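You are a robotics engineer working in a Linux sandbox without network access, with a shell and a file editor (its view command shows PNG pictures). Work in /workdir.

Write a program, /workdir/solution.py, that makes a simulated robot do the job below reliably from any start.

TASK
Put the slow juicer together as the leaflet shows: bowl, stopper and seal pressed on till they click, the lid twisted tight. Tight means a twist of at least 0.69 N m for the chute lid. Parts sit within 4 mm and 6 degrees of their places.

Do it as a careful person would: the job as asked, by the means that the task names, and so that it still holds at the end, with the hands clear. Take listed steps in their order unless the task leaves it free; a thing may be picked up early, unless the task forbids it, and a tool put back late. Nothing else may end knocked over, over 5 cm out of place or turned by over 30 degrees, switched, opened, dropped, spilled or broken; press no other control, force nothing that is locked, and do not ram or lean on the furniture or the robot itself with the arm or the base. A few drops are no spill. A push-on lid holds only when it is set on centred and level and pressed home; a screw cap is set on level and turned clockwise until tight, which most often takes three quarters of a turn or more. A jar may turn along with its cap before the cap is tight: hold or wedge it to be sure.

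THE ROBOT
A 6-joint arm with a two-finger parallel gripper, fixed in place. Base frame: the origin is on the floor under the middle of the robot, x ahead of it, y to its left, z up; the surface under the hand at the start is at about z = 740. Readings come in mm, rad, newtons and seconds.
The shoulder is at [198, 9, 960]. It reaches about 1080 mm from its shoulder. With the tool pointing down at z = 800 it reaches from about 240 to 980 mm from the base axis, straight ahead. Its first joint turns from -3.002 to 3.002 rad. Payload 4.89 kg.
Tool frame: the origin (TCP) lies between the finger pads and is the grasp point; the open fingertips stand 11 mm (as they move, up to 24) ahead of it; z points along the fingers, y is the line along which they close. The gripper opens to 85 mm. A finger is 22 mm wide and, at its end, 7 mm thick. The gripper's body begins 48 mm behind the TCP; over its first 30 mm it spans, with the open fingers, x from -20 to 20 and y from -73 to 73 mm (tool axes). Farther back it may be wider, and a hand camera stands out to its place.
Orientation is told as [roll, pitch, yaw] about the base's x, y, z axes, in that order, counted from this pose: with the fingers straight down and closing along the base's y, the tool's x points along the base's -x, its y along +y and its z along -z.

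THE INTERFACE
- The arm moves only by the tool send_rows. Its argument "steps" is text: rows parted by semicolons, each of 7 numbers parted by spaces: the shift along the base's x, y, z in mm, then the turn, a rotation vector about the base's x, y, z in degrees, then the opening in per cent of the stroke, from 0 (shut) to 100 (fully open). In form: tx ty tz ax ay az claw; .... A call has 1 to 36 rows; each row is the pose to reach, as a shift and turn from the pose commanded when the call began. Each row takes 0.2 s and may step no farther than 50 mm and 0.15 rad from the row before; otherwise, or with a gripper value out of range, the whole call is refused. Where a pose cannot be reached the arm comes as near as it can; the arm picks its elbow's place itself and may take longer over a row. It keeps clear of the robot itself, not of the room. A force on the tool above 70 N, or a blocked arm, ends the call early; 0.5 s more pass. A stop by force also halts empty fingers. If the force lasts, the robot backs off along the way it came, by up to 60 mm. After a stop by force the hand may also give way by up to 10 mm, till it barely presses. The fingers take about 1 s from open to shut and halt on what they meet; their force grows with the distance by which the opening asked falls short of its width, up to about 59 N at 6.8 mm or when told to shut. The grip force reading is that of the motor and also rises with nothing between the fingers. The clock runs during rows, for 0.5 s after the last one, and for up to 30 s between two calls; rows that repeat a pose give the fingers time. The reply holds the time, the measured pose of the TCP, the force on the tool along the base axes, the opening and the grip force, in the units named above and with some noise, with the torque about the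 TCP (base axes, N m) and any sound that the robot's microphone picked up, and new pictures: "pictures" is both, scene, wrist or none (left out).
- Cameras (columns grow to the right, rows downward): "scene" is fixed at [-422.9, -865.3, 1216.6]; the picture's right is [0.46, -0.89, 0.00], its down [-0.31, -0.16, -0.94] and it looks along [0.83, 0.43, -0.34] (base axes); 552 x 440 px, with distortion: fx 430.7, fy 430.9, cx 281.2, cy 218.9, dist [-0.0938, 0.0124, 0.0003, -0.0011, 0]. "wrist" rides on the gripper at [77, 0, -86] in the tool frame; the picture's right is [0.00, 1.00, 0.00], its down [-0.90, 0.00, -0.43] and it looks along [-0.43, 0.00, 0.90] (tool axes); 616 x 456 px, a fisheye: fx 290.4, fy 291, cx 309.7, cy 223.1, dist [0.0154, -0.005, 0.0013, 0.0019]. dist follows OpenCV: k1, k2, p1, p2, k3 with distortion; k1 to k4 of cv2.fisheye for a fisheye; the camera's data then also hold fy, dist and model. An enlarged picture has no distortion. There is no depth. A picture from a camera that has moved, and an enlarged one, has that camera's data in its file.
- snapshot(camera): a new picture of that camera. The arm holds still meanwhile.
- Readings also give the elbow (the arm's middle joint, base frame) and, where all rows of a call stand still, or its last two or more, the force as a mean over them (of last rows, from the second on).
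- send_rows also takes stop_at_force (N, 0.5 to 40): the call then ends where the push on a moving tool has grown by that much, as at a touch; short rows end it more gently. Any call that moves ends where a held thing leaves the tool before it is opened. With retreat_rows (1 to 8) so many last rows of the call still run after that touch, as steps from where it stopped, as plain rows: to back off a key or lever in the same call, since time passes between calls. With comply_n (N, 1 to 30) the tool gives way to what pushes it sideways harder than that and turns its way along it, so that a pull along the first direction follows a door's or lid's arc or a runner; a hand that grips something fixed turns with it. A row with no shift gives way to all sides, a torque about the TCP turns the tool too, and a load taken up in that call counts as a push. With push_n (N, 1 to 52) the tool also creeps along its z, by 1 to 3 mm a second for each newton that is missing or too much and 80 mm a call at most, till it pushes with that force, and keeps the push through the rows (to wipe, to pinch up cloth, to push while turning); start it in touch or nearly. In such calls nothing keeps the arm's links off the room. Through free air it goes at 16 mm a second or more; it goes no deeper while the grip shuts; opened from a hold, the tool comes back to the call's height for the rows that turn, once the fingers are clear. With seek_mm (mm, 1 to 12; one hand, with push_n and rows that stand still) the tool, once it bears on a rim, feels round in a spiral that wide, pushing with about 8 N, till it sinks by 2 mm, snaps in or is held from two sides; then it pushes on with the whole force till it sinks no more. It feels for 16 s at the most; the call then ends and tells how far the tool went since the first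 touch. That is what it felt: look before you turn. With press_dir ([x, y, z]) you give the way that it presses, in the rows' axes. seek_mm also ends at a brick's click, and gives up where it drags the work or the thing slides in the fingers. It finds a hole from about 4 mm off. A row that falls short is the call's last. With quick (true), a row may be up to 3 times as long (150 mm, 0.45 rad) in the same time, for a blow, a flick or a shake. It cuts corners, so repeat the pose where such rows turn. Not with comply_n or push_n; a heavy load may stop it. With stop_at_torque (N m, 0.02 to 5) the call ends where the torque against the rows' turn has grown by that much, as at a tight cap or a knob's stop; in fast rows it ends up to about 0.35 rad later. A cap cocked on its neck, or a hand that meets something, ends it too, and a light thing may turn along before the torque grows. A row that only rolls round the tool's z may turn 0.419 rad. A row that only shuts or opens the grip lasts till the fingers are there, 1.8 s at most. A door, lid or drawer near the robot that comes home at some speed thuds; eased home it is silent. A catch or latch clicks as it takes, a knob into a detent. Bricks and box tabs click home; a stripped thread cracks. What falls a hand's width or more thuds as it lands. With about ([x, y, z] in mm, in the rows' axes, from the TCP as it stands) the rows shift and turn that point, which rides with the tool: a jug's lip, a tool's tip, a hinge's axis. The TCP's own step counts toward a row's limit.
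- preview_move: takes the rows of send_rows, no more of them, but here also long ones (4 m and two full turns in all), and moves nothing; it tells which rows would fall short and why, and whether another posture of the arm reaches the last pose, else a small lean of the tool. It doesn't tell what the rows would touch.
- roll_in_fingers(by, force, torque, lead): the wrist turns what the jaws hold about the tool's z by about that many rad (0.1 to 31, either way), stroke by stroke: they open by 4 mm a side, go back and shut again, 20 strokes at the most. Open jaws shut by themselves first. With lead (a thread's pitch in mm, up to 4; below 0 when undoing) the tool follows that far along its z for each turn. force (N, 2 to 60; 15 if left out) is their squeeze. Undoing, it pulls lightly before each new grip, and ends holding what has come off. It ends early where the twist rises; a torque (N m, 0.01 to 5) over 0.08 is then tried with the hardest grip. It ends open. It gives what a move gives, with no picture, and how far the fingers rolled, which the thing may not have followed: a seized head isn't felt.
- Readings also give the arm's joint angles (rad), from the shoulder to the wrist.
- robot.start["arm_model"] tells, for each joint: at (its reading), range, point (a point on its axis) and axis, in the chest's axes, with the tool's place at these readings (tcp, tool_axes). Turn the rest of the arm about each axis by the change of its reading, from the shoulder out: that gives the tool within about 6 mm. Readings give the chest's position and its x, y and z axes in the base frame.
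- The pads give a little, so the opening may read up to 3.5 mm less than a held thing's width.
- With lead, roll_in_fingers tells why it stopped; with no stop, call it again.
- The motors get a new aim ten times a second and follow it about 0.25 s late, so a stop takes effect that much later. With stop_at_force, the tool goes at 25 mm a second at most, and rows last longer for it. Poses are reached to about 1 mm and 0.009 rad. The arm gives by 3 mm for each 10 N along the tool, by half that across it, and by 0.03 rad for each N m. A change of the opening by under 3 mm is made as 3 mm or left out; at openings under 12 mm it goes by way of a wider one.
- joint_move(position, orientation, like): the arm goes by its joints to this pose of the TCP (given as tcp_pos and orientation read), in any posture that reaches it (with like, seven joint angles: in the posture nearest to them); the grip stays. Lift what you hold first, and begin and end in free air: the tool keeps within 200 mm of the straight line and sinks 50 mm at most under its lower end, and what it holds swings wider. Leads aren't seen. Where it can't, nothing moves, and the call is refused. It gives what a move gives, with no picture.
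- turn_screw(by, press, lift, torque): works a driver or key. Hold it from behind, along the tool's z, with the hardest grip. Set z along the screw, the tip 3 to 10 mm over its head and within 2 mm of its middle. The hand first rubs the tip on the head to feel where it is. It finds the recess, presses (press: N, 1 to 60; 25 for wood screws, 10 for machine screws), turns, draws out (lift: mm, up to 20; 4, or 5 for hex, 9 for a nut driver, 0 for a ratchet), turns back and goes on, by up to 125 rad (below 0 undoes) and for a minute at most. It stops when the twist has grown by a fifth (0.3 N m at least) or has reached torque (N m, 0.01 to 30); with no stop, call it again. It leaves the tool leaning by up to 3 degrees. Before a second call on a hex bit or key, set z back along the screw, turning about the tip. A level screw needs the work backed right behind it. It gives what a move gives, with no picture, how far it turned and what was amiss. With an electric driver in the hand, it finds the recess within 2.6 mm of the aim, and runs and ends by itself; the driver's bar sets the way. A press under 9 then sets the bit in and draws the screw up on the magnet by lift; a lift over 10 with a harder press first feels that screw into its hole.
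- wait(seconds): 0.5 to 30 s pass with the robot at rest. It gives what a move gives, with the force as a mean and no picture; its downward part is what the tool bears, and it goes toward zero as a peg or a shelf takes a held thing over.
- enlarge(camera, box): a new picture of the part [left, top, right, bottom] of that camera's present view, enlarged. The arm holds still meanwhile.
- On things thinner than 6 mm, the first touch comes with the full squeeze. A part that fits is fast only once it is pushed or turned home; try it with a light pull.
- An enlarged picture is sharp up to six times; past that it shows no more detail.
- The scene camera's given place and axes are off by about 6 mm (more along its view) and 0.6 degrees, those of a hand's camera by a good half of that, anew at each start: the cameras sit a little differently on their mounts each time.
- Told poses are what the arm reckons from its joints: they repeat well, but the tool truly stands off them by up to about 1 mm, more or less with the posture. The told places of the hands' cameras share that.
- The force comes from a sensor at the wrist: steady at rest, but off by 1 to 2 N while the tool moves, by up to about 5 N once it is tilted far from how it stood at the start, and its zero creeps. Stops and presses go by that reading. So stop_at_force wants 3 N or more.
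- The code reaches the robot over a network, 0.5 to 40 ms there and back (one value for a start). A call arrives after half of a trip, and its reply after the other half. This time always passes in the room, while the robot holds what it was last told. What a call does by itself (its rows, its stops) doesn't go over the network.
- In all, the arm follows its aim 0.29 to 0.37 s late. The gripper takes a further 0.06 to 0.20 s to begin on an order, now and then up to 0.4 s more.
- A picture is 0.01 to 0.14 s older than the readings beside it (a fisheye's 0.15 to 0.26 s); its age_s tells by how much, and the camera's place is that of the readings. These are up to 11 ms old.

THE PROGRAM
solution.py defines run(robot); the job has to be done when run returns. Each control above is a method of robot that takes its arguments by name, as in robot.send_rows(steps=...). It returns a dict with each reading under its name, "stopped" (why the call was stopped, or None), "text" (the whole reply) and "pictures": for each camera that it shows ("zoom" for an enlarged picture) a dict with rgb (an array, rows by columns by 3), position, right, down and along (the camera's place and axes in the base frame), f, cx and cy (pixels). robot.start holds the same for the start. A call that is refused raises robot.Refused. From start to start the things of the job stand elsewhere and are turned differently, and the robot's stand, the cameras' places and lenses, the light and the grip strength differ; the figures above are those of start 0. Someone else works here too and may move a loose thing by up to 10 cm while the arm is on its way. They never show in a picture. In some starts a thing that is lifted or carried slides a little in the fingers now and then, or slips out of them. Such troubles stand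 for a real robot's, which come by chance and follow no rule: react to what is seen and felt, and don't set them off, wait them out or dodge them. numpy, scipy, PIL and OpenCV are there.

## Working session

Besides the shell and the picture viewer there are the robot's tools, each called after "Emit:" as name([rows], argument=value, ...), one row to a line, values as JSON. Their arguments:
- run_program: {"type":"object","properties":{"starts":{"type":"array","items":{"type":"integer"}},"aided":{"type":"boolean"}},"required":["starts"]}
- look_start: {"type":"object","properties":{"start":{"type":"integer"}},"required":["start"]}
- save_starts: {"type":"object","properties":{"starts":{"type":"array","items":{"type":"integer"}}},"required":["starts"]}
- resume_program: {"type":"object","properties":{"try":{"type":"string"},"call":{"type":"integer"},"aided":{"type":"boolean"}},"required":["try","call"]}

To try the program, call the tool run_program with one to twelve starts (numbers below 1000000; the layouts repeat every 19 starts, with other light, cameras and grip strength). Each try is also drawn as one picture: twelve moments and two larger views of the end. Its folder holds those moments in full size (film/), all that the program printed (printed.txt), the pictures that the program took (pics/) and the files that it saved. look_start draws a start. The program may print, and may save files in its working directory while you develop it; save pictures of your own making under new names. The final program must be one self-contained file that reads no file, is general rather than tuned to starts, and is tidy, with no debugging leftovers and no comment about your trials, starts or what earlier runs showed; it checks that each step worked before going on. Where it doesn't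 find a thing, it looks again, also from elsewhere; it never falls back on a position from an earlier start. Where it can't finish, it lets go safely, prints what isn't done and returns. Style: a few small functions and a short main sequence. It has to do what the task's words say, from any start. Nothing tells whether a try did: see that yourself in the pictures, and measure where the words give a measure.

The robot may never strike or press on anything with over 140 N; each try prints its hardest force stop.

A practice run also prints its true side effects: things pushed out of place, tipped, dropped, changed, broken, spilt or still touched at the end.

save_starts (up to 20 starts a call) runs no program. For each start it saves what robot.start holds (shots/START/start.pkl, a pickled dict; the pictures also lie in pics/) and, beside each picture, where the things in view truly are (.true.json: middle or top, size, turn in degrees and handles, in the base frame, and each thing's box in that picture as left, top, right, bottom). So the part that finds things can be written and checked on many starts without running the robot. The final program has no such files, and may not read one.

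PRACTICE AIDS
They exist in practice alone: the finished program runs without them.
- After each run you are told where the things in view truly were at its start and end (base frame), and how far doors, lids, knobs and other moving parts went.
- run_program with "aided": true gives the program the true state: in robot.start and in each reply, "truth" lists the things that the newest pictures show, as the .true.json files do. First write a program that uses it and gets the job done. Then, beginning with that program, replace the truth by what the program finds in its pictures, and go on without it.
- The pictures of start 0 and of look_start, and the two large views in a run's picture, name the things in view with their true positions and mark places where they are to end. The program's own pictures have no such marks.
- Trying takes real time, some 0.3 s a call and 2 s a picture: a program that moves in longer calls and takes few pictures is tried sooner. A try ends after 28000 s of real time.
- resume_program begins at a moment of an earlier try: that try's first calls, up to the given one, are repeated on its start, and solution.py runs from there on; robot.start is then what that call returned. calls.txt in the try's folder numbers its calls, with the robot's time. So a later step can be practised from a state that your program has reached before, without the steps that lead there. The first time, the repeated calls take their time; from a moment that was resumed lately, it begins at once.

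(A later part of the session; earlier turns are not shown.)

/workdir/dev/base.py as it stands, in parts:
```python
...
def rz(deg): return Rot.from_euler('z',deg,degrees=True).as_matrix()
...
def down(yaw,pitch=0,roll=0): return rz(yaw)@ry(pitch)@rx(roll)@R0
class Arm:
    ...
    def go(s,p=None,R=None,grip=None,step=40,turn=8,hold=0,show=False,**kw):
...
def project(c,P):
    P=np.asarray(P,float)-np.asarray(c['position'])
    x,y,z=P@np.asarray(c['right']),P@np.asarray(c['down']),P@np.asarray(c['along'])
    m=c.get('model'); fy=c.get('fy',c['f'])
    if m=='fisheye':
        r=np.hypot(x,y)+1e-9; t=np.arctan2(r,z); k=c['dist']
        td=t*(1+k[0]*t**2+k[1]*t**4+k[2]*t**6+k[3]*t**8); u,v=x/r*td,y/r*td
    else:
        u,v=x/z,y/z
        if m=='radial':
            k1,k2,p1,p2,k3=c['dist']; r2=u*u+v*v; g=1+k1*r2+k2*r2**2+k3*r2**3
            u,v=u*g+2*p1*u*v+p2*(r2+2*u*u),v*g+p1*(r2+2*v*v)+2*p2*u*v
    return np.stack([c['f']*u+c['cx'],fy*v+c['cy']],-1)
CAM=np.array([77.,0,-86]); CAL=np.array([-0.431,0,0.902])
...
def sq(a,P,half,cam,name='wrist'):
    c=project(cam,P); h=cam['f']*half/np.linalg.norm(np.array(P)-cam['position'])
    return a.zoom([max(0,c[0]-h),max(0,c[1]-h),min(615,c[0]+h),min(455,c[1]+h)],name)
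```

View /workdir/pics/g.png

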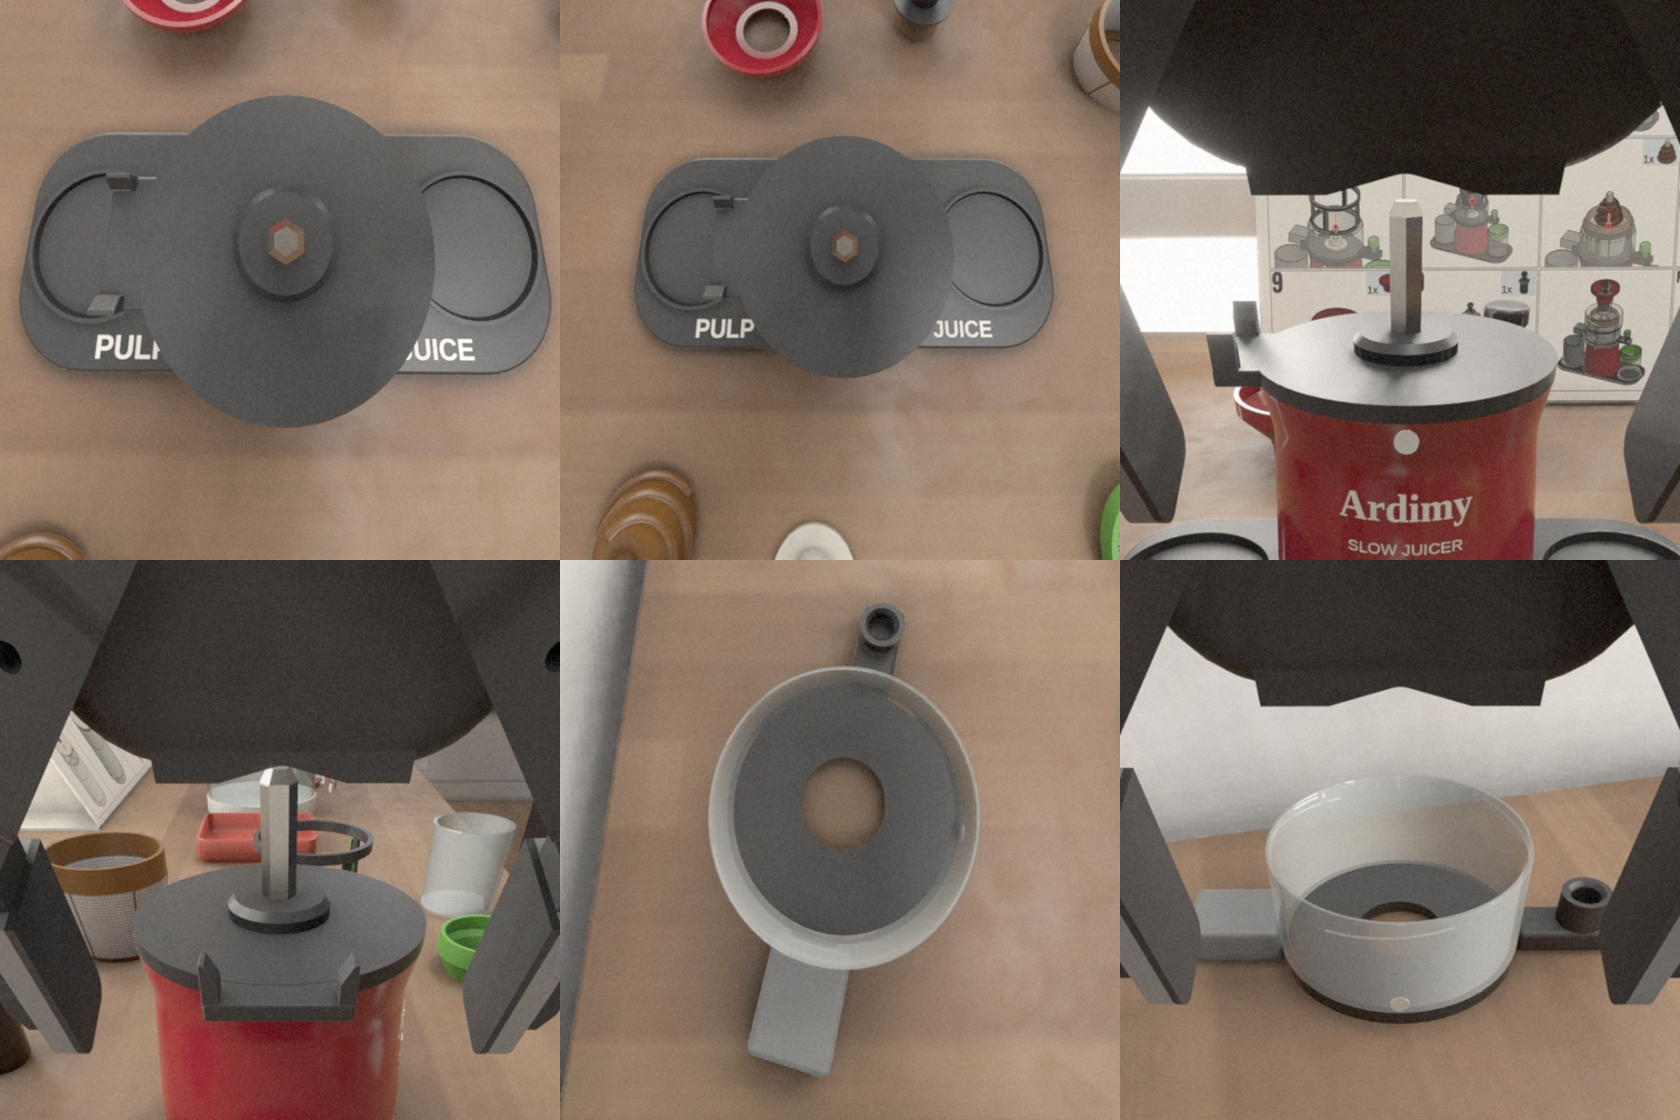

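```bash
cd /workdir; cat > dev/meas.py <<'E'
import sys; sys.path.insert(0,'/workdir/dev')
from base import *
from scipy.optimize import least_squares
from scipy.ndimage import map_coordinates
def fixed(c,h):
    c=dict(c); A=np.array([c['right'],c['down'],c['along']])
    c['position']=c['position']+A.T@h[:3]; A=Rot.from_rotvec(np.radians(h[3:])).as_matrix().T@A
    c['right'],c['down'],c['along']=A; return c
def circ(x,y,z,r,n=90,a0=0,a1=360):
    t=np.radians(np.linspace(a0,a1,n,endpoint=False)); return np.c_[x+r*np.cos(t),y+r*np.sin(t),np.full(n,z)],np.c_[-np.sin(t),np.cos(t),0*t]
def find_edges(c,P,T,W):
    if 'sm' not in c: c['sm']=cv2.GaussianBlur(np.sqrt(c['rgb'].astype(np.float32)),(0,0),1.0)
    u=project(c,P); t=project(c,P+T*.1)-u; t/=np.linalg.norm(t,axis=1)[:,None]; n=np.c_[-t[:,1],t[:,0]]
    s=np.arange(-W-1,W+1.01,.5); q=u[:,None]+s[None,:,None]*n[:,None]
    v=sum(cv2.remap(c['sm'],(q[...,0]+k*t[:,None,0]).astype('f4'),(q[...,1]+k*t[:,None,1]).astype('f4'),1,borderMode=1) for k in(-2,-1,0,1,2))/5
    g=np.linalg.norm(v[:,2:]-v[:,:-2],axis=2); s=s[1:-1]; i=(g*(1-.3*(s/W)**2))[:,1:-1].argmax(1)+1; k=np.arange(len(i))
    a,b,d=g[k,i-1],g[k,i],g[k,i+1]; o=s[i]+.5*np.clip((a-d)/(2*(a-2*b+d)-1e-9),-1,1)
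    return u+o[:,None]*n,n,b
def rect(c,ctr,ax,ay,half,res):
    s=np.arange(-half,half,res); P=np.array(ctr)+s[None,:,None]*np.array(ax)-s[:,None,None]*np.array(ay)
    u=project(c,P).astype('f4'); return cv2.remap(c['rgb'],u[...,0],u[...,1],cv2.INTER_CUBIC)
def ruler(im,half,res,step=10,z0=0):
    im=(255*(im/255.)**.7).astype(np.uint8)[:,:,::-1].copy(); ov=im.copy()
    for k in range(-int(half//step)*step,int(half)+1,step):
        p=int(round((k+half)/res)); cv2.line(ov,(p,0),(p,im.shape[0]),(255,255,0),1); cv2.line(ov,(0,p),(im.shape[1],p),(255,255,0),1)
    im=cv2.addWeighted(im,.75,ov,.25,0)
    for k in range(-int(half//step)*step,int(half)+1,step):
        p=int(round((k+half)/res)); cv2.putText(im,str(k),(p-8,10),0,.33,(0,255,255),1); cv2.putText(im,str(int(z0-k)),(0,p+3),0,.33,(0,255,255),1)
    return im
E
cat > /tmp/c.py <<'E'
import sys; sys.path.insert(0,'/workdir/dev')
from meas import *
T,o=pickle.load(open('runs/008_start2/parts.pkl','rb'))
V=[o[k] for k in ['m_top','m_top2','m_top3','m_top4','m_all','m_side','m_side2']]
x=np.array([0,0,0,0,0,0,502,-544,858,56.])
for W in (30,20,12,6,4,3,3):
    obs=[]
    for j,c in enumerate(V):
        if j>4 and W>8: continue
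        e,n,g=find_edges(fixed(c,x[:6]),*circ(*x[6:]),W); obs.append((c,e,n,g))
    def res(x):
        return np.concatenate([((project(fixed(c,x[:6]),circ(*x[6:])[0])-e)*n).sum(1)*(g>.25) for c,e,n,g in obs]+[x[:3]/10,x[3:6]/1])
    r=least_squares(res,x,loss='cauchy',f_scale=W/6); x=r.x
    print(W,x.round(2),[round(float(np.median(abs(q))),2) for q in r.fun[:-6].reshape(len(obs),-1)])
np.save('/tmp/h2.npy',x[:6])
E
python3 /tmp/c.py
```

```text
30 [-1.0000e-01  2.6000e+00 -4.7900e+00  1.9000e-01  4.1000e-01 -2.7000e-01
  5.0157e+02 -5.4537e+02  8.5822e+02  5.6110e+01] [1.11, 0.62, 0.66, 0.91, 0.59]
20 [-2.0000e-02  2.7000e+00 -5.3300e+00  1.5000e-01  3.0000e-01 -8.0000e-02
  5.0143e+02 -5.4546e+02  8.5877e+02  5.6020e+01] [0.51, 0.34, 0.31, 0.32, 0.42]
12 [ 3.0000e-02  2.1200e+00 -4.4900e+00  1.1000e-01  2.6000e-01 -3.0000e-02
  5.0140e+02 -5.4550e+02  8.5783e+02  5.5940e+01] [0.31, 0.2, 0.12, 0.21, 0.43]
6 [ 2.6000e-01 -4.0000e-02  5.0000e-02  1.1000e-01  2.0000e-01 -3.0000e-02
  5.0138e+02 -5.4551e+02  8.5290e+02  5.5890e+01] [0.22, 0.1, 0.09, 0.25, 0.36, 0.22, 0.42]
4 [ 2.7000e-01 -1.0000e-01  2.5000e-01  1.1000e-01  2.0000e-01 -3.0000e-02
  5.0139e+02 -5.4550e+02  8.5271e+02  5.5880e+01] [0.17, 0.08, 0.07, 0.24, 0.33, 0.16, 0.42]
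3 [ 2.9000e-01 -1.0000e-01  2.6000e-01  1.1000e-01  1.9000e-01 -2.0000e-02
  5.0138e+02 -5.4550e+02  8.5271e+02  5.5880e+01] [0.16, 0.08, 0.08, 0.23, 0.34, 0.16, 0.36]
3 [ 2.9000e-01 -1.2000e-01  2.7000e-01  1.1000e-01  1.9000e-01 -3.0000e-02
  5.0139e+02 -5.4550e+02  8.5270e+02  5.5880e+01] [0.16, 0.09, 0.09, 0.23, 0.31, 0.16, 0.36]
```

```bash
cd /workdir; cat > dev/e1.py <<'E'
def look(a,out,key,c,half,yaw,elev,dist,pitch):
    R=down(yaw,pitch); d=rz(yaw)@np.array([np.cos(np.radians(elev)),0,-np.sin(np.radians(elev))])
    p=np.array(c)-d*dist-R@CAM
    if np.linalg.norm(p-a.p)>100:
        a.go([*a.p[:2],max(a.p[2],950)]); a.go([*p[:2],max(p[2],950)],R)
    a.go(p,R,hold=2,pictures='wrist'); w=a.last['pictures']['wrist']
    out[key]=sq(a,c,half,w)
def run(robot):
    a=Arm(robot)
    T=dict(a.truth); out={}
    for n,yaw in [('pulp cup',-25),('auger',-45),('shaft seal',-45),('spout stopper',-45),('froth sieve',-45),('juice beaker',-70),('wiper frame',-45),('strainer basket',-80),('pusher',-100),('hopper',0),('juicer bowl',20),('chute lid',-25)]:
        t=T[n]; c=np.array(t['centre']); half=max(t['size'])/2*1.05+4; k=n.split()[-1]
        far=np.hypot(*c[:2])>850
        az=np.degrees(np.arctan2(c[1],c[0]))
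        if k=='lid': look(a,out,k+'_a',c,half,az,62,260,-15)
        else: look(a,out,k+'_a',c,half,az,80 if far else 90,250,-10 if far else 0)
        if k=='bowl': look(a,out,k+'_b',c,half,yaw,35,280,-25)
        else: look(a,out,k+'_b',c,half,yaw,30,330 if far else 280,-32)
    pickle.dump((T,out),open('parts.pkl','wb'))
E
cat dev/base.py dev/e1.py > solution.py
```

```text
(no output)
```

Emit:
run_program(starts=[2], aided=true)

```text
start 2: the program ran to its end; ended at 110 s after 96 calls; force stops 0; side effects: none; picture: runs/009_start2/film.png
truly, at the start (base frame, mm): juice beaker middle [171.0, -641.0, 775.0], turned 93.0 degrees; pulp cup middle [539.0, -252.0, 775.0], turned -158.0 degrees; froth sieve middle [266.0, -562.0, 754.0], turned -54.0 degrees; wiper frame middle [268.0, -738.0, 770.0], turned -13.0 degrees; strainer basket middle [437.0, -795.0, 776.0], turned -38.0 degrees; auger middle [476.0, -358.0, 770.0], turned -97.0 degrees; hopper middle [659.0, -614.0, 762.0], turned 95.0 degrees; pusher middle [580.0, -710.0, 785.0], turned 63.0 degrees; juicer bowl middle [703.0, -339.0, 766.0], turned -59.0 degrees; spout stopper middle [317.0, -442.0, 754.0], turned 47.0 degrees; shaft seal middle [393.0, -411.0, 747.0], turned -3.0 degrees; chute lid middle [891.0, -522.0, 789.0], turned -10.0 degrees; juicer motor middle [502.0, -544.0, 821.0], turned -135.0 degrees
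truly, at the end (base frame, mm): juice beaker middle [171.0, -641.0, 775.0], turned 93.0 degrees; pulp cup middle [539.0, -252.0, 775.0], turned -158.0 degrees; froth sieve middle [266.0, -562.0, 754.0], turned -54.0 degrees; wiper frame middle [268.0, -738.0, 770.0], turned -13.0 degrees; strainer basket middle [437.0, -795.0, 776.0], turned -38.0 degrees; auger middle [476.0, -358.0, 770.0], turned -97.0 degrees; hopper middle [659.0, -614.0, 762.0], turned 95.0 degrees; pusher middle [580.0, -710.0, 785.0], turned 63.0 degrees; juicer bowl middle [703.0, -339.0, 766.0], turned -59.0 degrees; spout stopper middle [317.0, -442.0, 754.0], turned 47.0 degrees; shaft seal middle [393.0, -411.0, 747.0], turned -3.0 degrees; chute lid middle [891.0, -522.0, 789.0], turned -10.0 degrees; juicer motor middle [502.0, -544.0, 821.0], turned -135.0 degrees; leaflet middle [671.0, -855.0, 873.0], turned -135.0 degrees
```

```bash
cd /workdir; cat > /tmp/v.py <<'E'
import sys; sys.path.insert(0,'/workdir/dev')
from meas import *
T,o=pickle.load(open('runs/009_start2/parts.pkl','rb')); h=np.load('/tmp/h2.npy')
l=[]
for n,t in T.items():
    k=n.split()[-1]
    if k+'_b' not in o or k in('cup','beaker'): continue
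    c=fixed(o[k+'_b'],h); C=np.array(t['centre'])+[-.5,-1.2,0]
    if k=='bowl': C[:2]+=-4*np.array([np.cos(np.radians(-59)),np.sin(np.radians(-59))])*0
    d=C-c['position']; d[2]=0; d/=np.linalg.norm(d); ax=np.cross(d,[0,0,1])
    half=int(np.ceil((max(t['size'])/2+8)/10)*10); z0=10*round((C[2]-740)/10); C[2]=740+z0
    l.append(ruler(rect(c,C,ax,[0,0,1],half,half/240),half,half/240,10 if half>30 else 5,z0)[:480,:480])
l.append(np.zeros_like(l[0]));l.append(np.zeros_like(l[0]))
cv2.imwrite('pics/g.png',np.vstack([np.hstack(l[i:i+4]) for i in (0,4,8)]))
E
python3 /tmp/v.py
```

```text
(no output)
```

View /workdir/pics/g.png

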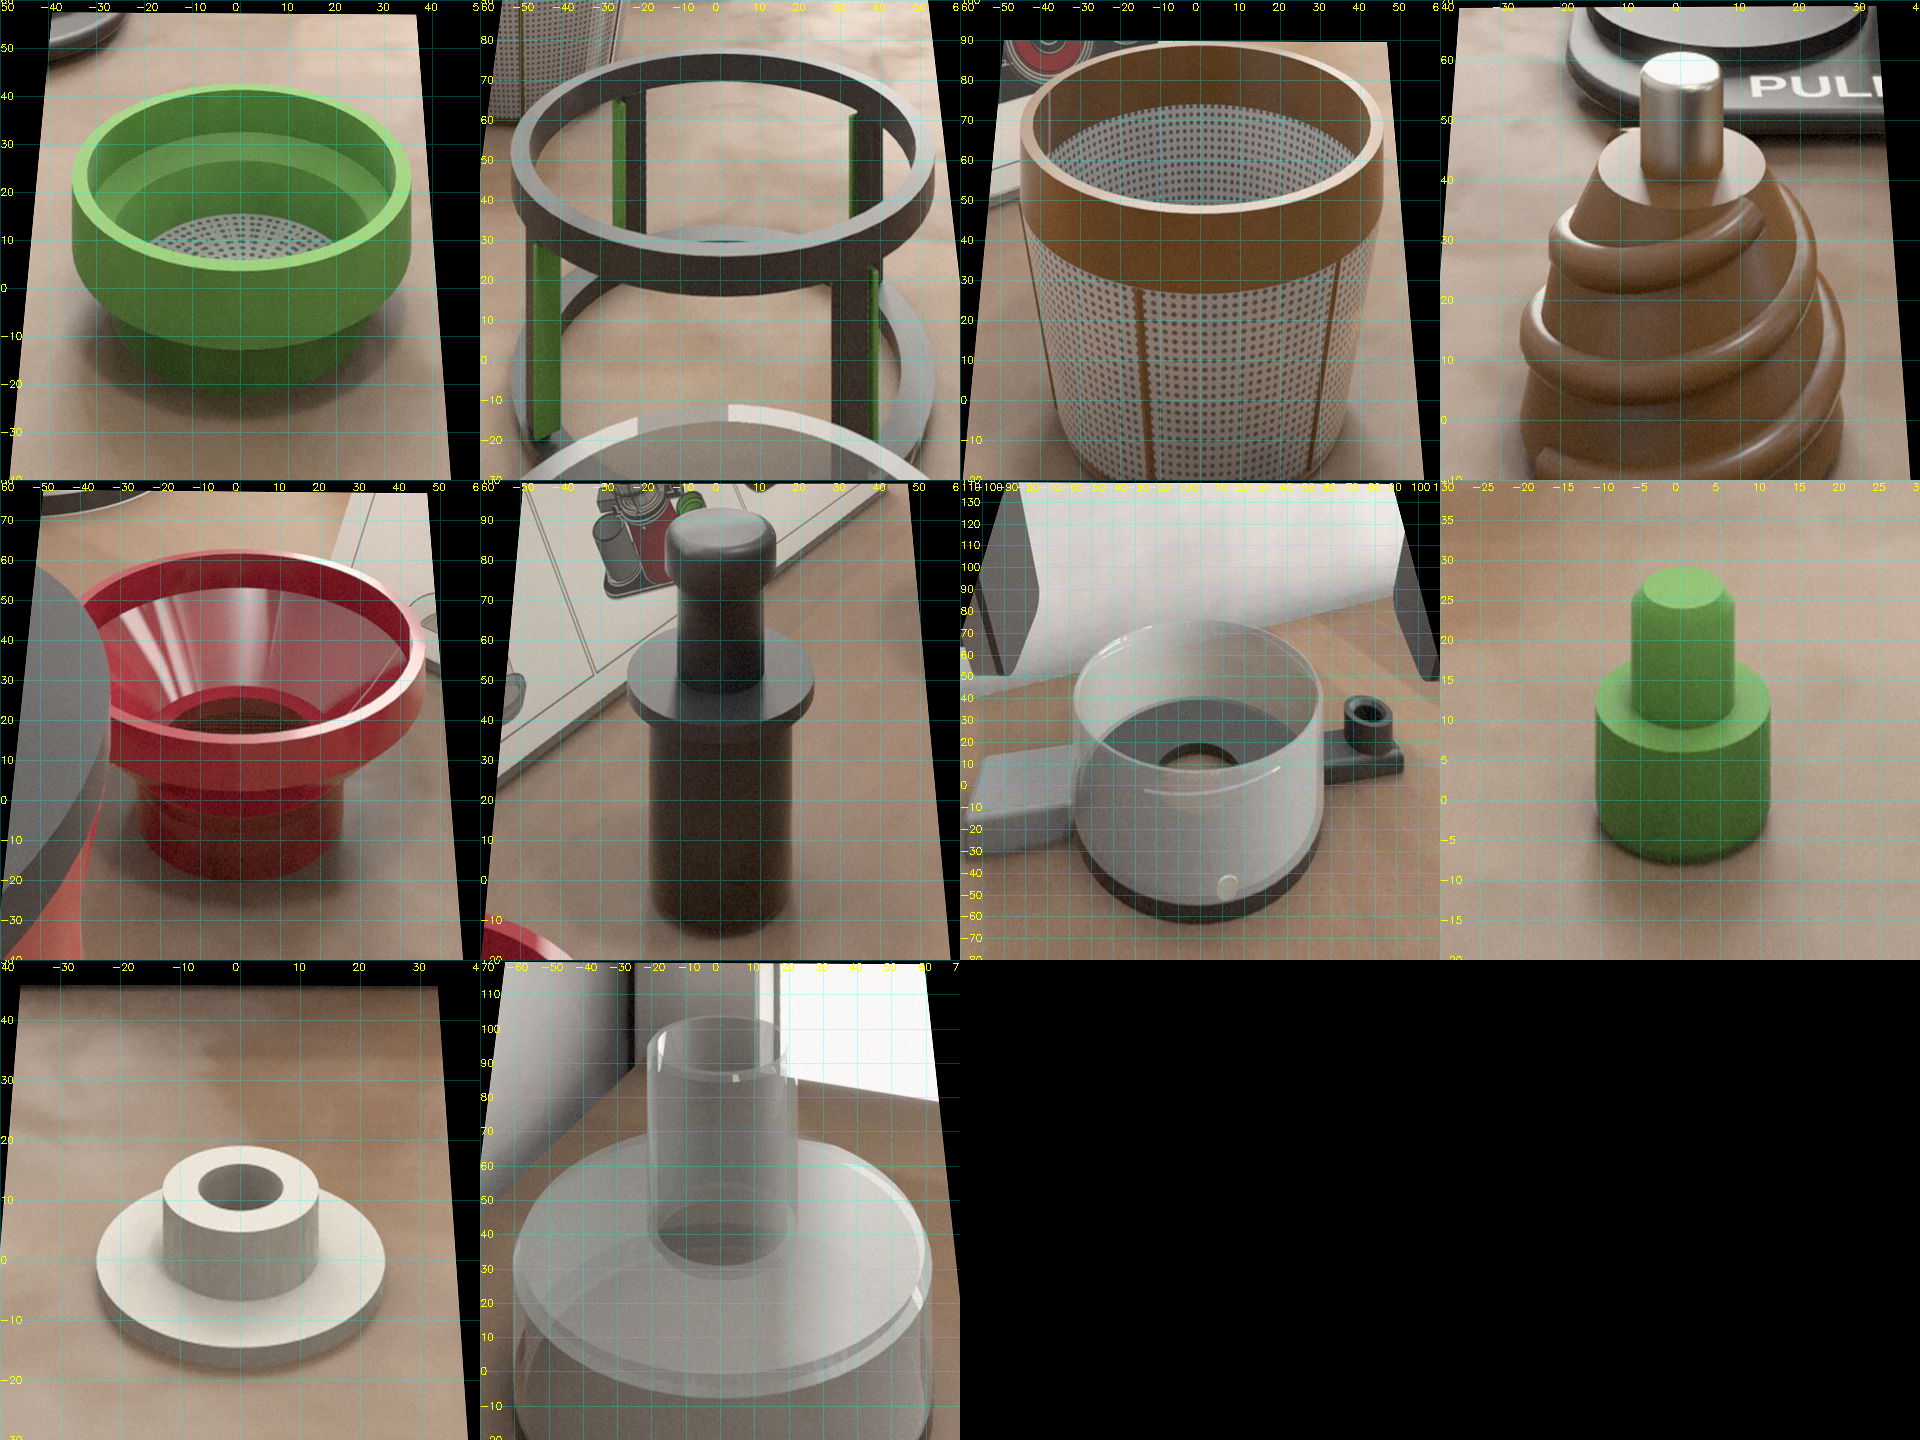

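```bash
cd /workdir; cat > /tmp/c2.py <<'E'
import sys; sys.path.insert(0,'/workdir/dev')
from meas import *
T,o=pickle.load(open('runs/009_start2/parts.pkl','rb')); h=np.load('/tmp/h2.npy')
T7,o7=pickle.load(open('runs/007_start2/parts.pkl','rb')); T8,o8=pickle.load(open('runs/008_start2/parts.pkl','rb'))
PR={
'cup':[[(0,0),(34,0),(34,70),(31,70),(31,3),(0,3)]],
'beaker':[[(0,0),(34,0),(34,70),(31,70),(31,3),(0,3)]],
'sieve':[[(0,0),(27,0),(28,12),(35,14),(35,28),(32,28),(32,18),(27,16),(24,2),(0,2)]],
'frame':[[(47.5,52),(52,52),(52,60),(47.5,60)],[(44,0),(52,0),(52,5),(44,5)]],
'basket':[[(26,0),(36,0),(44,55),(45,55),(45,73),(42,73),(42,55),(34,3),(26,3)]],
'auger':[[(0,0),(27,0),(14,44),(7,44),(7,59),(6,60),(0,60)]],
'hopper':[[(22,0),(25.5,0),(25.5,14),(29,14),(29,20),(46,36),(46,44),(43,44),(43,36),(24,20),(19,20),(19,16),(22,16)]],
'pusher':[[(0,0),(17,0),(17.5,50),(23.5,50),(23.5,54),(10.5,54),(10.5,78),(13.5,79),(13.5,88),(11,90),(0,90)]],
'stopper':[[(0,0),(11,0),(11,14),(6.5,14),(6.5,26),(5,28),(0,28)]],
'seal':[[(7,0),(24,0),(24,3),(13,3),(13,14),(7,14)]],
'lid':[[(57.5,0),(60,0),(60,8),(60,42),(58,45),(21,45),(21,98),(18.5,98),(18.5,42),(57.5,42)]],
'bowl':[[(20,0),(56,0),(56,6),(56,52),(53.5,52),(53.5,6),(20,6)]],
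'motor':[[(0,0),(58,0),(52,90),(56,108),(56,113),(18,113),(18,117),(15,120),(0,120)]],
}
def solid(pr):
    m=np.zeros((800,400),np.uint8)
    for p in pr: cv2.fillPoly(m,[np.int32(np.array(p)*4+[0,40])],1)
    return cv2.erode(m,np.ones((3,3),np.uint8))
def vis(m,P,eye):
    d=eye-P; d/=np.linalg.norm(d,axis=1)[:,None]; Q=P[:,None]+d[:,None]*np.arange(.5,140,.5)[None,:,None]
    return ~m[np.clip(Q[...,2]*4+40,0,799).astype(int),np.clip(np.hypot(Q[...,0],Q[...,1])*4,0,399).astype(int)].any(1)
ims=[]
for n,t in T.items():
    k=n.split()[-1]
    if k not in PR: continue
    V=[o[q] for q in (k+'_a',k+'_b') if q in o]+([o7[n,'top']] if k!='motor' else [])
    if k=='bowl': V+=[o8[q] for q in('b_top','b_top2','b_side','b_side2')]
    if k=='lid': V+=[o8['l_side']]
    if k=='motor': V=[o8[q] for q in ['m_top','m_side','m_top2','m_top3','m_top4','m_side2']]
    V=[fixed(c,h) for c in V]
    m=solid(PR[k]); vs=np.array([v for p in PR[k] for v in p if v[0]>0],float); C=np.array([*t['centre'][:2],740.])+[-.5,-1.2,0]
    if k=='bowl': C[:2]=C[:2]+np.array([.515,-.857])*3
    x0=np.r_[C[:2],vs.ravel()]; x=x0.copy()
    for Wm,free in ((4,0),(2.5,0),(1.5,0),(1.4,1),(1,1),(.7,1),(.5,1)):
        obs=[]; C[:2]=x[:2]
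        for c in V:
            px=c['f']/np.linalg.norm(C-c['position'])
            for j,(r,z) in enumerate(x[2:].reshape(-1,2)):
                P,Tn=circ(0,0,z,r); u=project(c,P+C); ok=(vis(m,circ(0,0,vs[j,1],vs[j,0])[0],c['position']-C)|(k=='beaker'))&(u>5).all(1)&(u<610).all(1)
                if ok.sum()>5:
                    e,nn,g=find_edges(c,P+C,Tn,max(2,Wm*px)); obs.append((c,j,ok&(g>.2),e,nn,px))
        def res(x):
            return np.concatenate([(((project(c,circ(x[0],x[1],740+x[3+2*j],x[2+2*j])[0])-e)*nn).sum(1)/px)[ok] for c,j,ok,e,nn,px in obs]+[(x-x0)[2:]*(.15 if free else 100)])
        x=least_squares(res,x,loss='cauchy',f_scale=Wm/5).x
    cnt=np.zeros(len(vs),int)
    for c,j,ok,e,nn,px in obs: cnt[j]+=(ok&(abs(((project(c,circ(x[0],x[1],740+x[3+2*j],x[2+2*j])[0])-e)*nn).sum(1)/px)<.2)).sum()
    print(k,(x[:2]-t['centre'][:2]).round(1),' '.join(f'({r:.1f},{z:.1f})[{q}]' for (r,z),q in zip(x[2:].reshape(-1,2),cnt)))
    for c in V[:2]:
        im=(255*(c['rgb']/255.)**.7).astype(np.uint8)[:,:,::-1].copy()
        for cc,j,ok,e,nn,px in obs:
            if cc is c:
                for u in project(c,circ(x[0],x[1],740+x[3+2*j],x[2+2*j])[0])[ok]: cv2.circle(im,np.int32(u.round()),1,(255,255,0),-1)
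        if k in('sieve','basket','hopper','lid','bowl','frame'): ims.append(cv2.resize(im[::-1,::-1],(480,480),interpolation=cv2.INTER_AREA))
cv2.imwrite('pics/g.png',np.vstack([np.hstack(ims[i:i+4]) for i in (0,4,8)]))
E
python3 /tmp/c2.py
```

```text
beaker [-0.5 -1.6] (33.0,0.9)[151] (33.6,70.1)[121] (30.8,68.6)[179] (29.8,2.9)[124]
cup [-0.2 -1.4] (32.7,0.4)[16] (33.7,70.0)[142] (30.8,68.4)[173] (29.8,2.7)[148]
sieve [-1.4 -0.7] (26.9,-1.2)[38] (28.0,12.0)[0] (34.8,12.6)[40] (34.9,26.6)[228] (31.7,26.6)[231] (32.9,16.0)[118] (26.8,12.6)[184] (24.5,1.7)[180]
frame [-1.5 -1.2] (47.9,54.8)[120] (51.3,50.1)[28] (51.5,58.2)[179] (47.2,58.1)[169] (44.8,-2.3)[138] (50.9,1.4)[7] (51.5,4.3)[179] (43.7,4.3)[174]
basket [-0.6 -1.1] (24.6,2.1)[76] (35.4,0.1)[28] (44.0,55.0)[0] (45.6,55.5)[37] (44.7,71.7)[114] (41.6,71.8)[165] (41.5,55.1)[101] (32.7,4.8)[96] (24.9,1.0)[93]
auger [-0.5 -1.2] (27.1,1.3)[86] (13.9,42.9)[143] (7.1,42.9)[34] (6.8,58.3)[135] (6.8,58.4)[160]
hopper [-0.8 -0.7] (22.2,2.1)[16] (26.2,-0.8)[32] (25.5,14.0)[0] (28.7,13.8)[10] (45.9,32.9)[22] (45.0,36.3)[18] (45.7,42.6)[135] (42.6,42.6)[125] (42.7,32.8)[98] (24.9,14.5)[130] (19.0,18.0)[92] (19.0,14.9)[135] (22.0,16.0)[0]
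pusher [-0.6 -1.2] (18.2,-0.0)[55] (17.5,50.0)[0] (23.2,48.6)[87] (23.4,52.7)[172] (11.1,52.9)[49] (10.5,78.0)[0] (13.8,77.4)[57] (13.5,87.0)[86] (13.2,89.3)[64]
bowl [-1.  -0.1] (20.3,-1.1)[169] (55.8,-2.2)[61] (55.9,4.5)[75] (55.2,49.7)[241] (53.7,49.7)[266] (52.8,4.7)[185] (20.0,4.5)[260]
stopper [-0.4 -1.8] (10.7,-1.5)[39] (10.9,12.4)[96] (6.4,12.4)[43] (5.6,26.8)[91] (5.6,26.7)[90]
seal [-0.6 -1.1] (6.9,18.8)[165] (23.9,1.4)[42] (24.0,1.4)[252] (13.0,1.5)[41] (13.0,12.4)[270] (7.0,12.4)[253]
lid [-0.5 -1.7] (57.5,0.0)[0] (60.3,-1.7)[62] (60.3,5.9)[67] (60.0,38.2)[131] (58.0,42.3)[162] (22.8,45.6)[33] (18.9,95.3)[149] (18.9,95.3)[149] (19.1,42.1)[18] (57.5,42.0)[0]
motor [-0.6 -1.5] (57.8,6.6)[25] (50.9,88.5)[14] (55.8,106.9)[65] (55.9,112.7)[291] (19.4,112.8)[107] (17.3,115.7)[227] (17.0,119.5)[323]
```

View /workdir/pics/g.png

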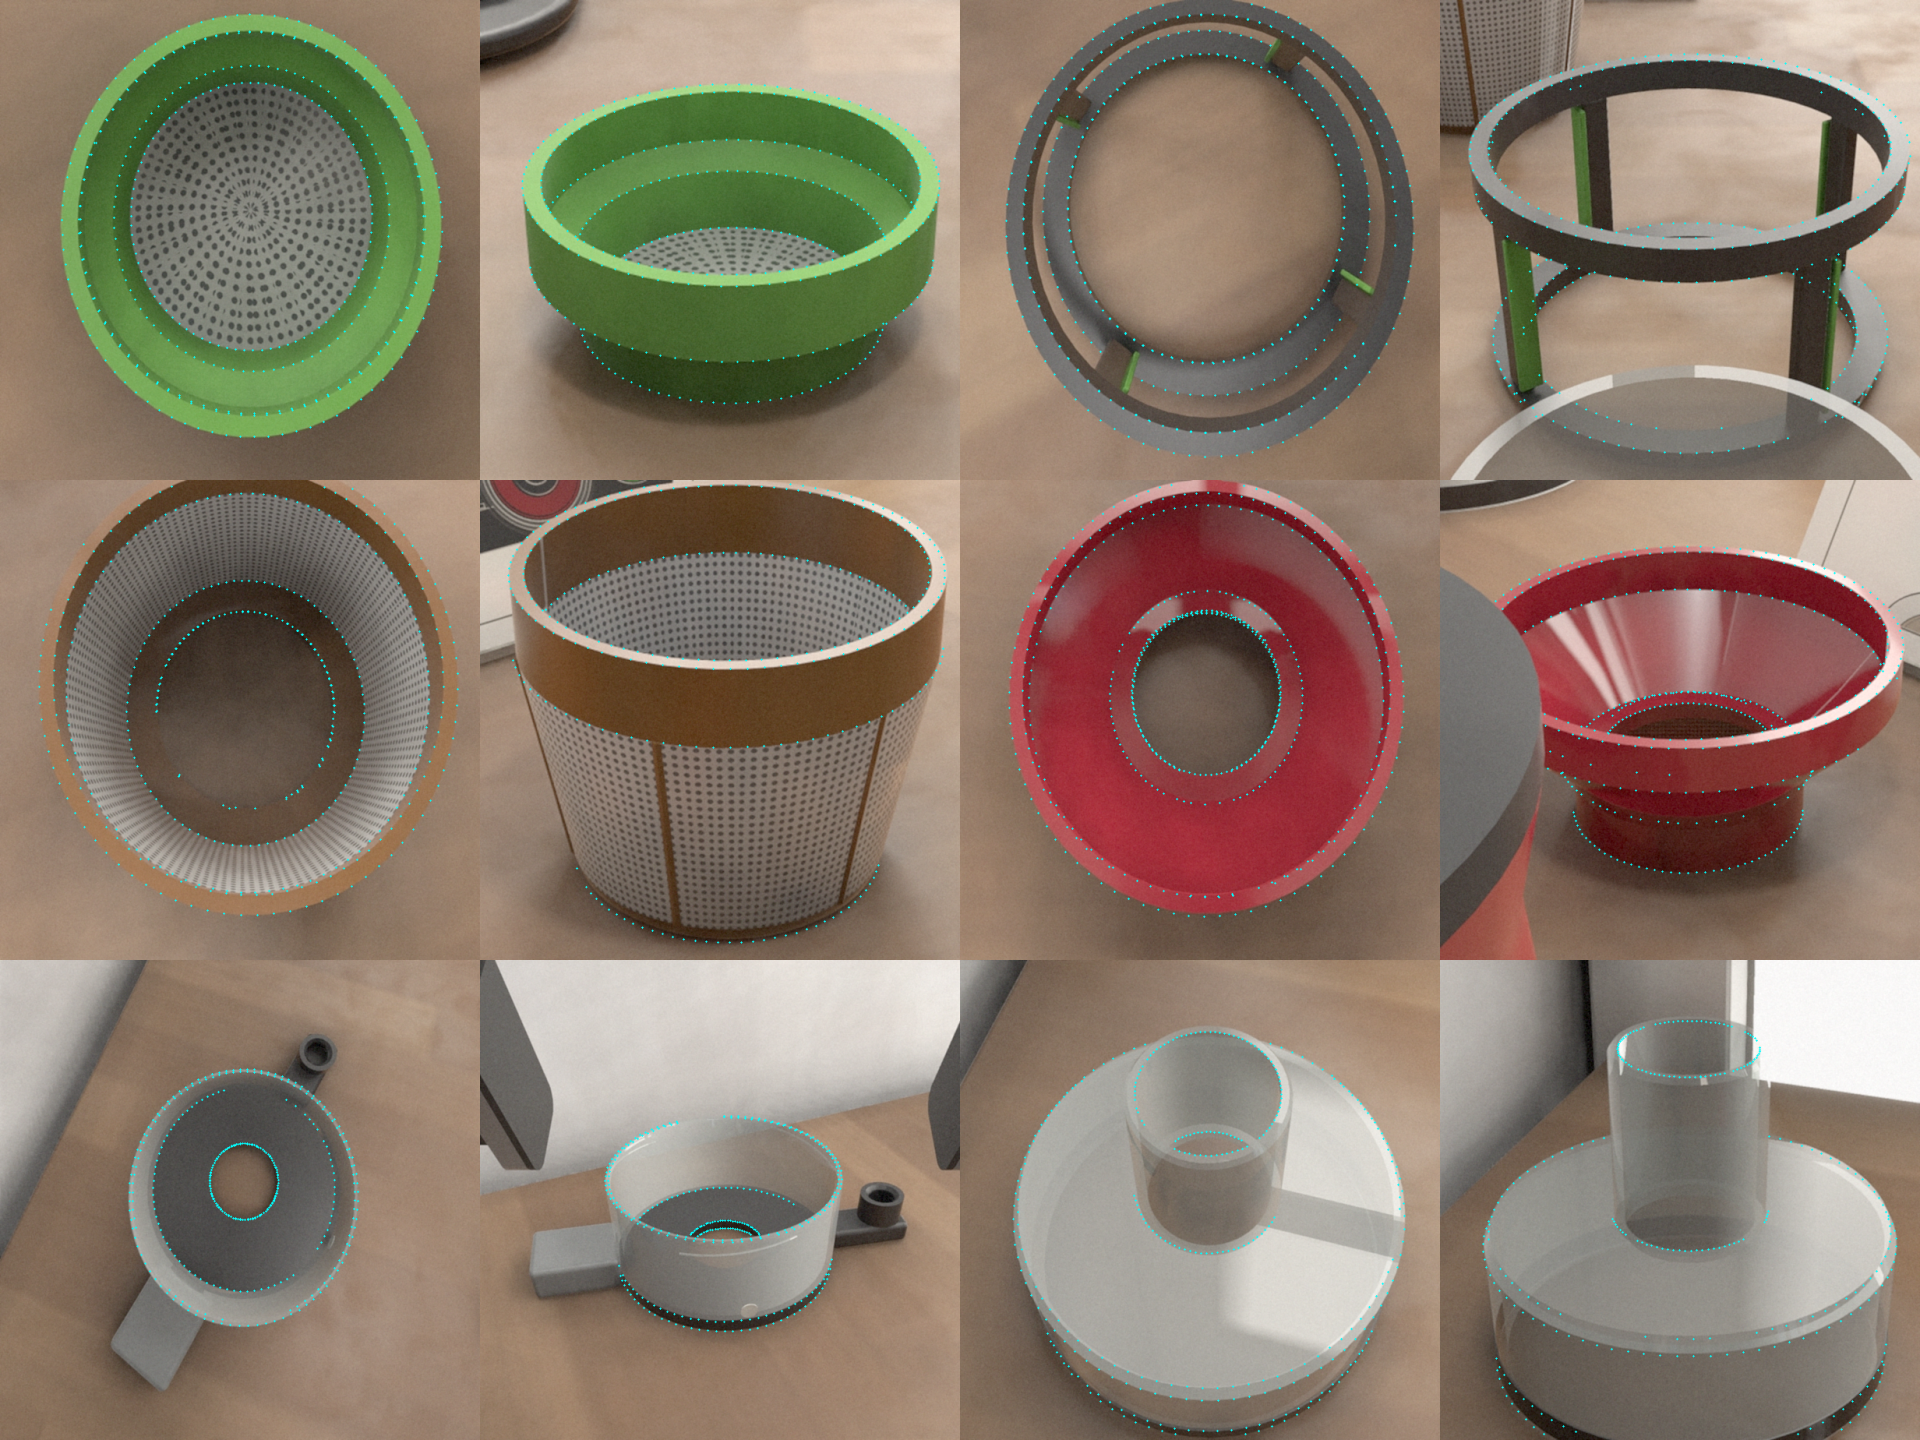

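```bash
cd /workdir; cat > /tmp/c3.py <<'E'
import sys; sys.path.insert(0,'/workdir/dev')
from meas import *
T,o=pickle.load(open('runs/009_start2/parts.pkl','rb')); h=np.load('/tmp/h2.npy')
T8,o8=pickle.load(open('runs/008_start2/parts.pkl','rb'))
Z=738.5
def fit(V,C,yaw,circles,lines,Ws=(3,2,1.2,.8,.5)):
    V=[fixed(c,h) for c in V]; R=rz(yaw); 
    for nm,x0 in circles.items():
        x=np.array(x0[:4],float); ar=x0[4:] or (0,360)
        f=lambda x:[q@R.T for q in circ(x[0],x[1],x[2],x[3],60,*ar)]
        for Wm in Ws:
            obs=[]
            for c in V:
                px=c['f']/np.linalg.norm(C-c['position']); P,Tn=f(x); u=project(c,P+C)
                e,n,g=find_edges(c,P+C,Tn,max(2,Wm*px)); obs.append((c,e,n,(g>.2)&(u>3).all(1)&(u<612).all(1),px))
            r=least_squares(lambda x:np.concatenate([(((project(c,f(x)[0]+C)-e)*n).sum(1)/px)[ok] for c,e,n,ok,px in obs]+[(x-x0[:4])*.1]),x,loss='cauchy',f_scale=Wm/5); x=r.x
        print(nm,x.round(2),(abs(r.fun)<.2).sum(),len(r.fun))
M=np.array([501.4,-545.5,Z]); B=np.array([702.0,-339.1,Z])
fit([o8[k] for k in ['m_top','m_top2','m_top3','m_top4','m_all']],M,-135,{'jin':(97,0,10,35.5,-120,120),'pin':(-97,0,10,35.5,60,300),'jout':(97,0,10,38.5,-120,120)},{})
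fit([o8[k] for k in ['b_top','b_top2','b_side','b_side2']]+[o['bowl_a'],o['bowl_b']],B,-59,{'so':(81,0,27,10.5),'si':(81,0,27,7.5)},{})
ims=[]
def top(c,C,yaw,z,half,off=(0,0)):
    R=rz(yaw); ims.append(ruler(rect(fixed(c,h),C+R@[*off,z],R[:,0],R[:,1],half,half/300),half,half/300,10)[:600,:600])
def side(c,C,yaw,z,half,off=(0,0),ax=0):
    R=rz(yaw); ims.append(ruler(rect(fixed(c,h),C+R@[*off,z],R[:,ax],[0,0,1],half,half/300),half,half/300,10,z)[:600,:600])
top(o8['m_all'],M,-135,8,60,(100,0)); top(o8['m_top'],M,-135,114,40,(-60,0)); side(o8['m_side'],M,-135,130,40,(-30,0)); 
top(o8['b_top2'],B,-59,22,40,(-80,0)); top(o8['b_top2'],B,-59,27,30,(80,0)); side(o['bowl_b'],B,-59,20,30,(80,0))
cv2.imwrite('pics/g.png',np.vstack([np.hstack(ims[i:i+3]) for i in (0,3)]))
E
python3 /tmp/c3.py
```

```text
jin [99.79 -0.18  8.86 35.36] 93 264
pin [-98.76   0.24   9.5   35.63] 82 247
jout [100.73  -0.21  13.51  35.83] 167 260
so [82.98  0.55 25.56 10.09] 116 361
si [81.76  0.14 25.54  8.86] 89 364
```

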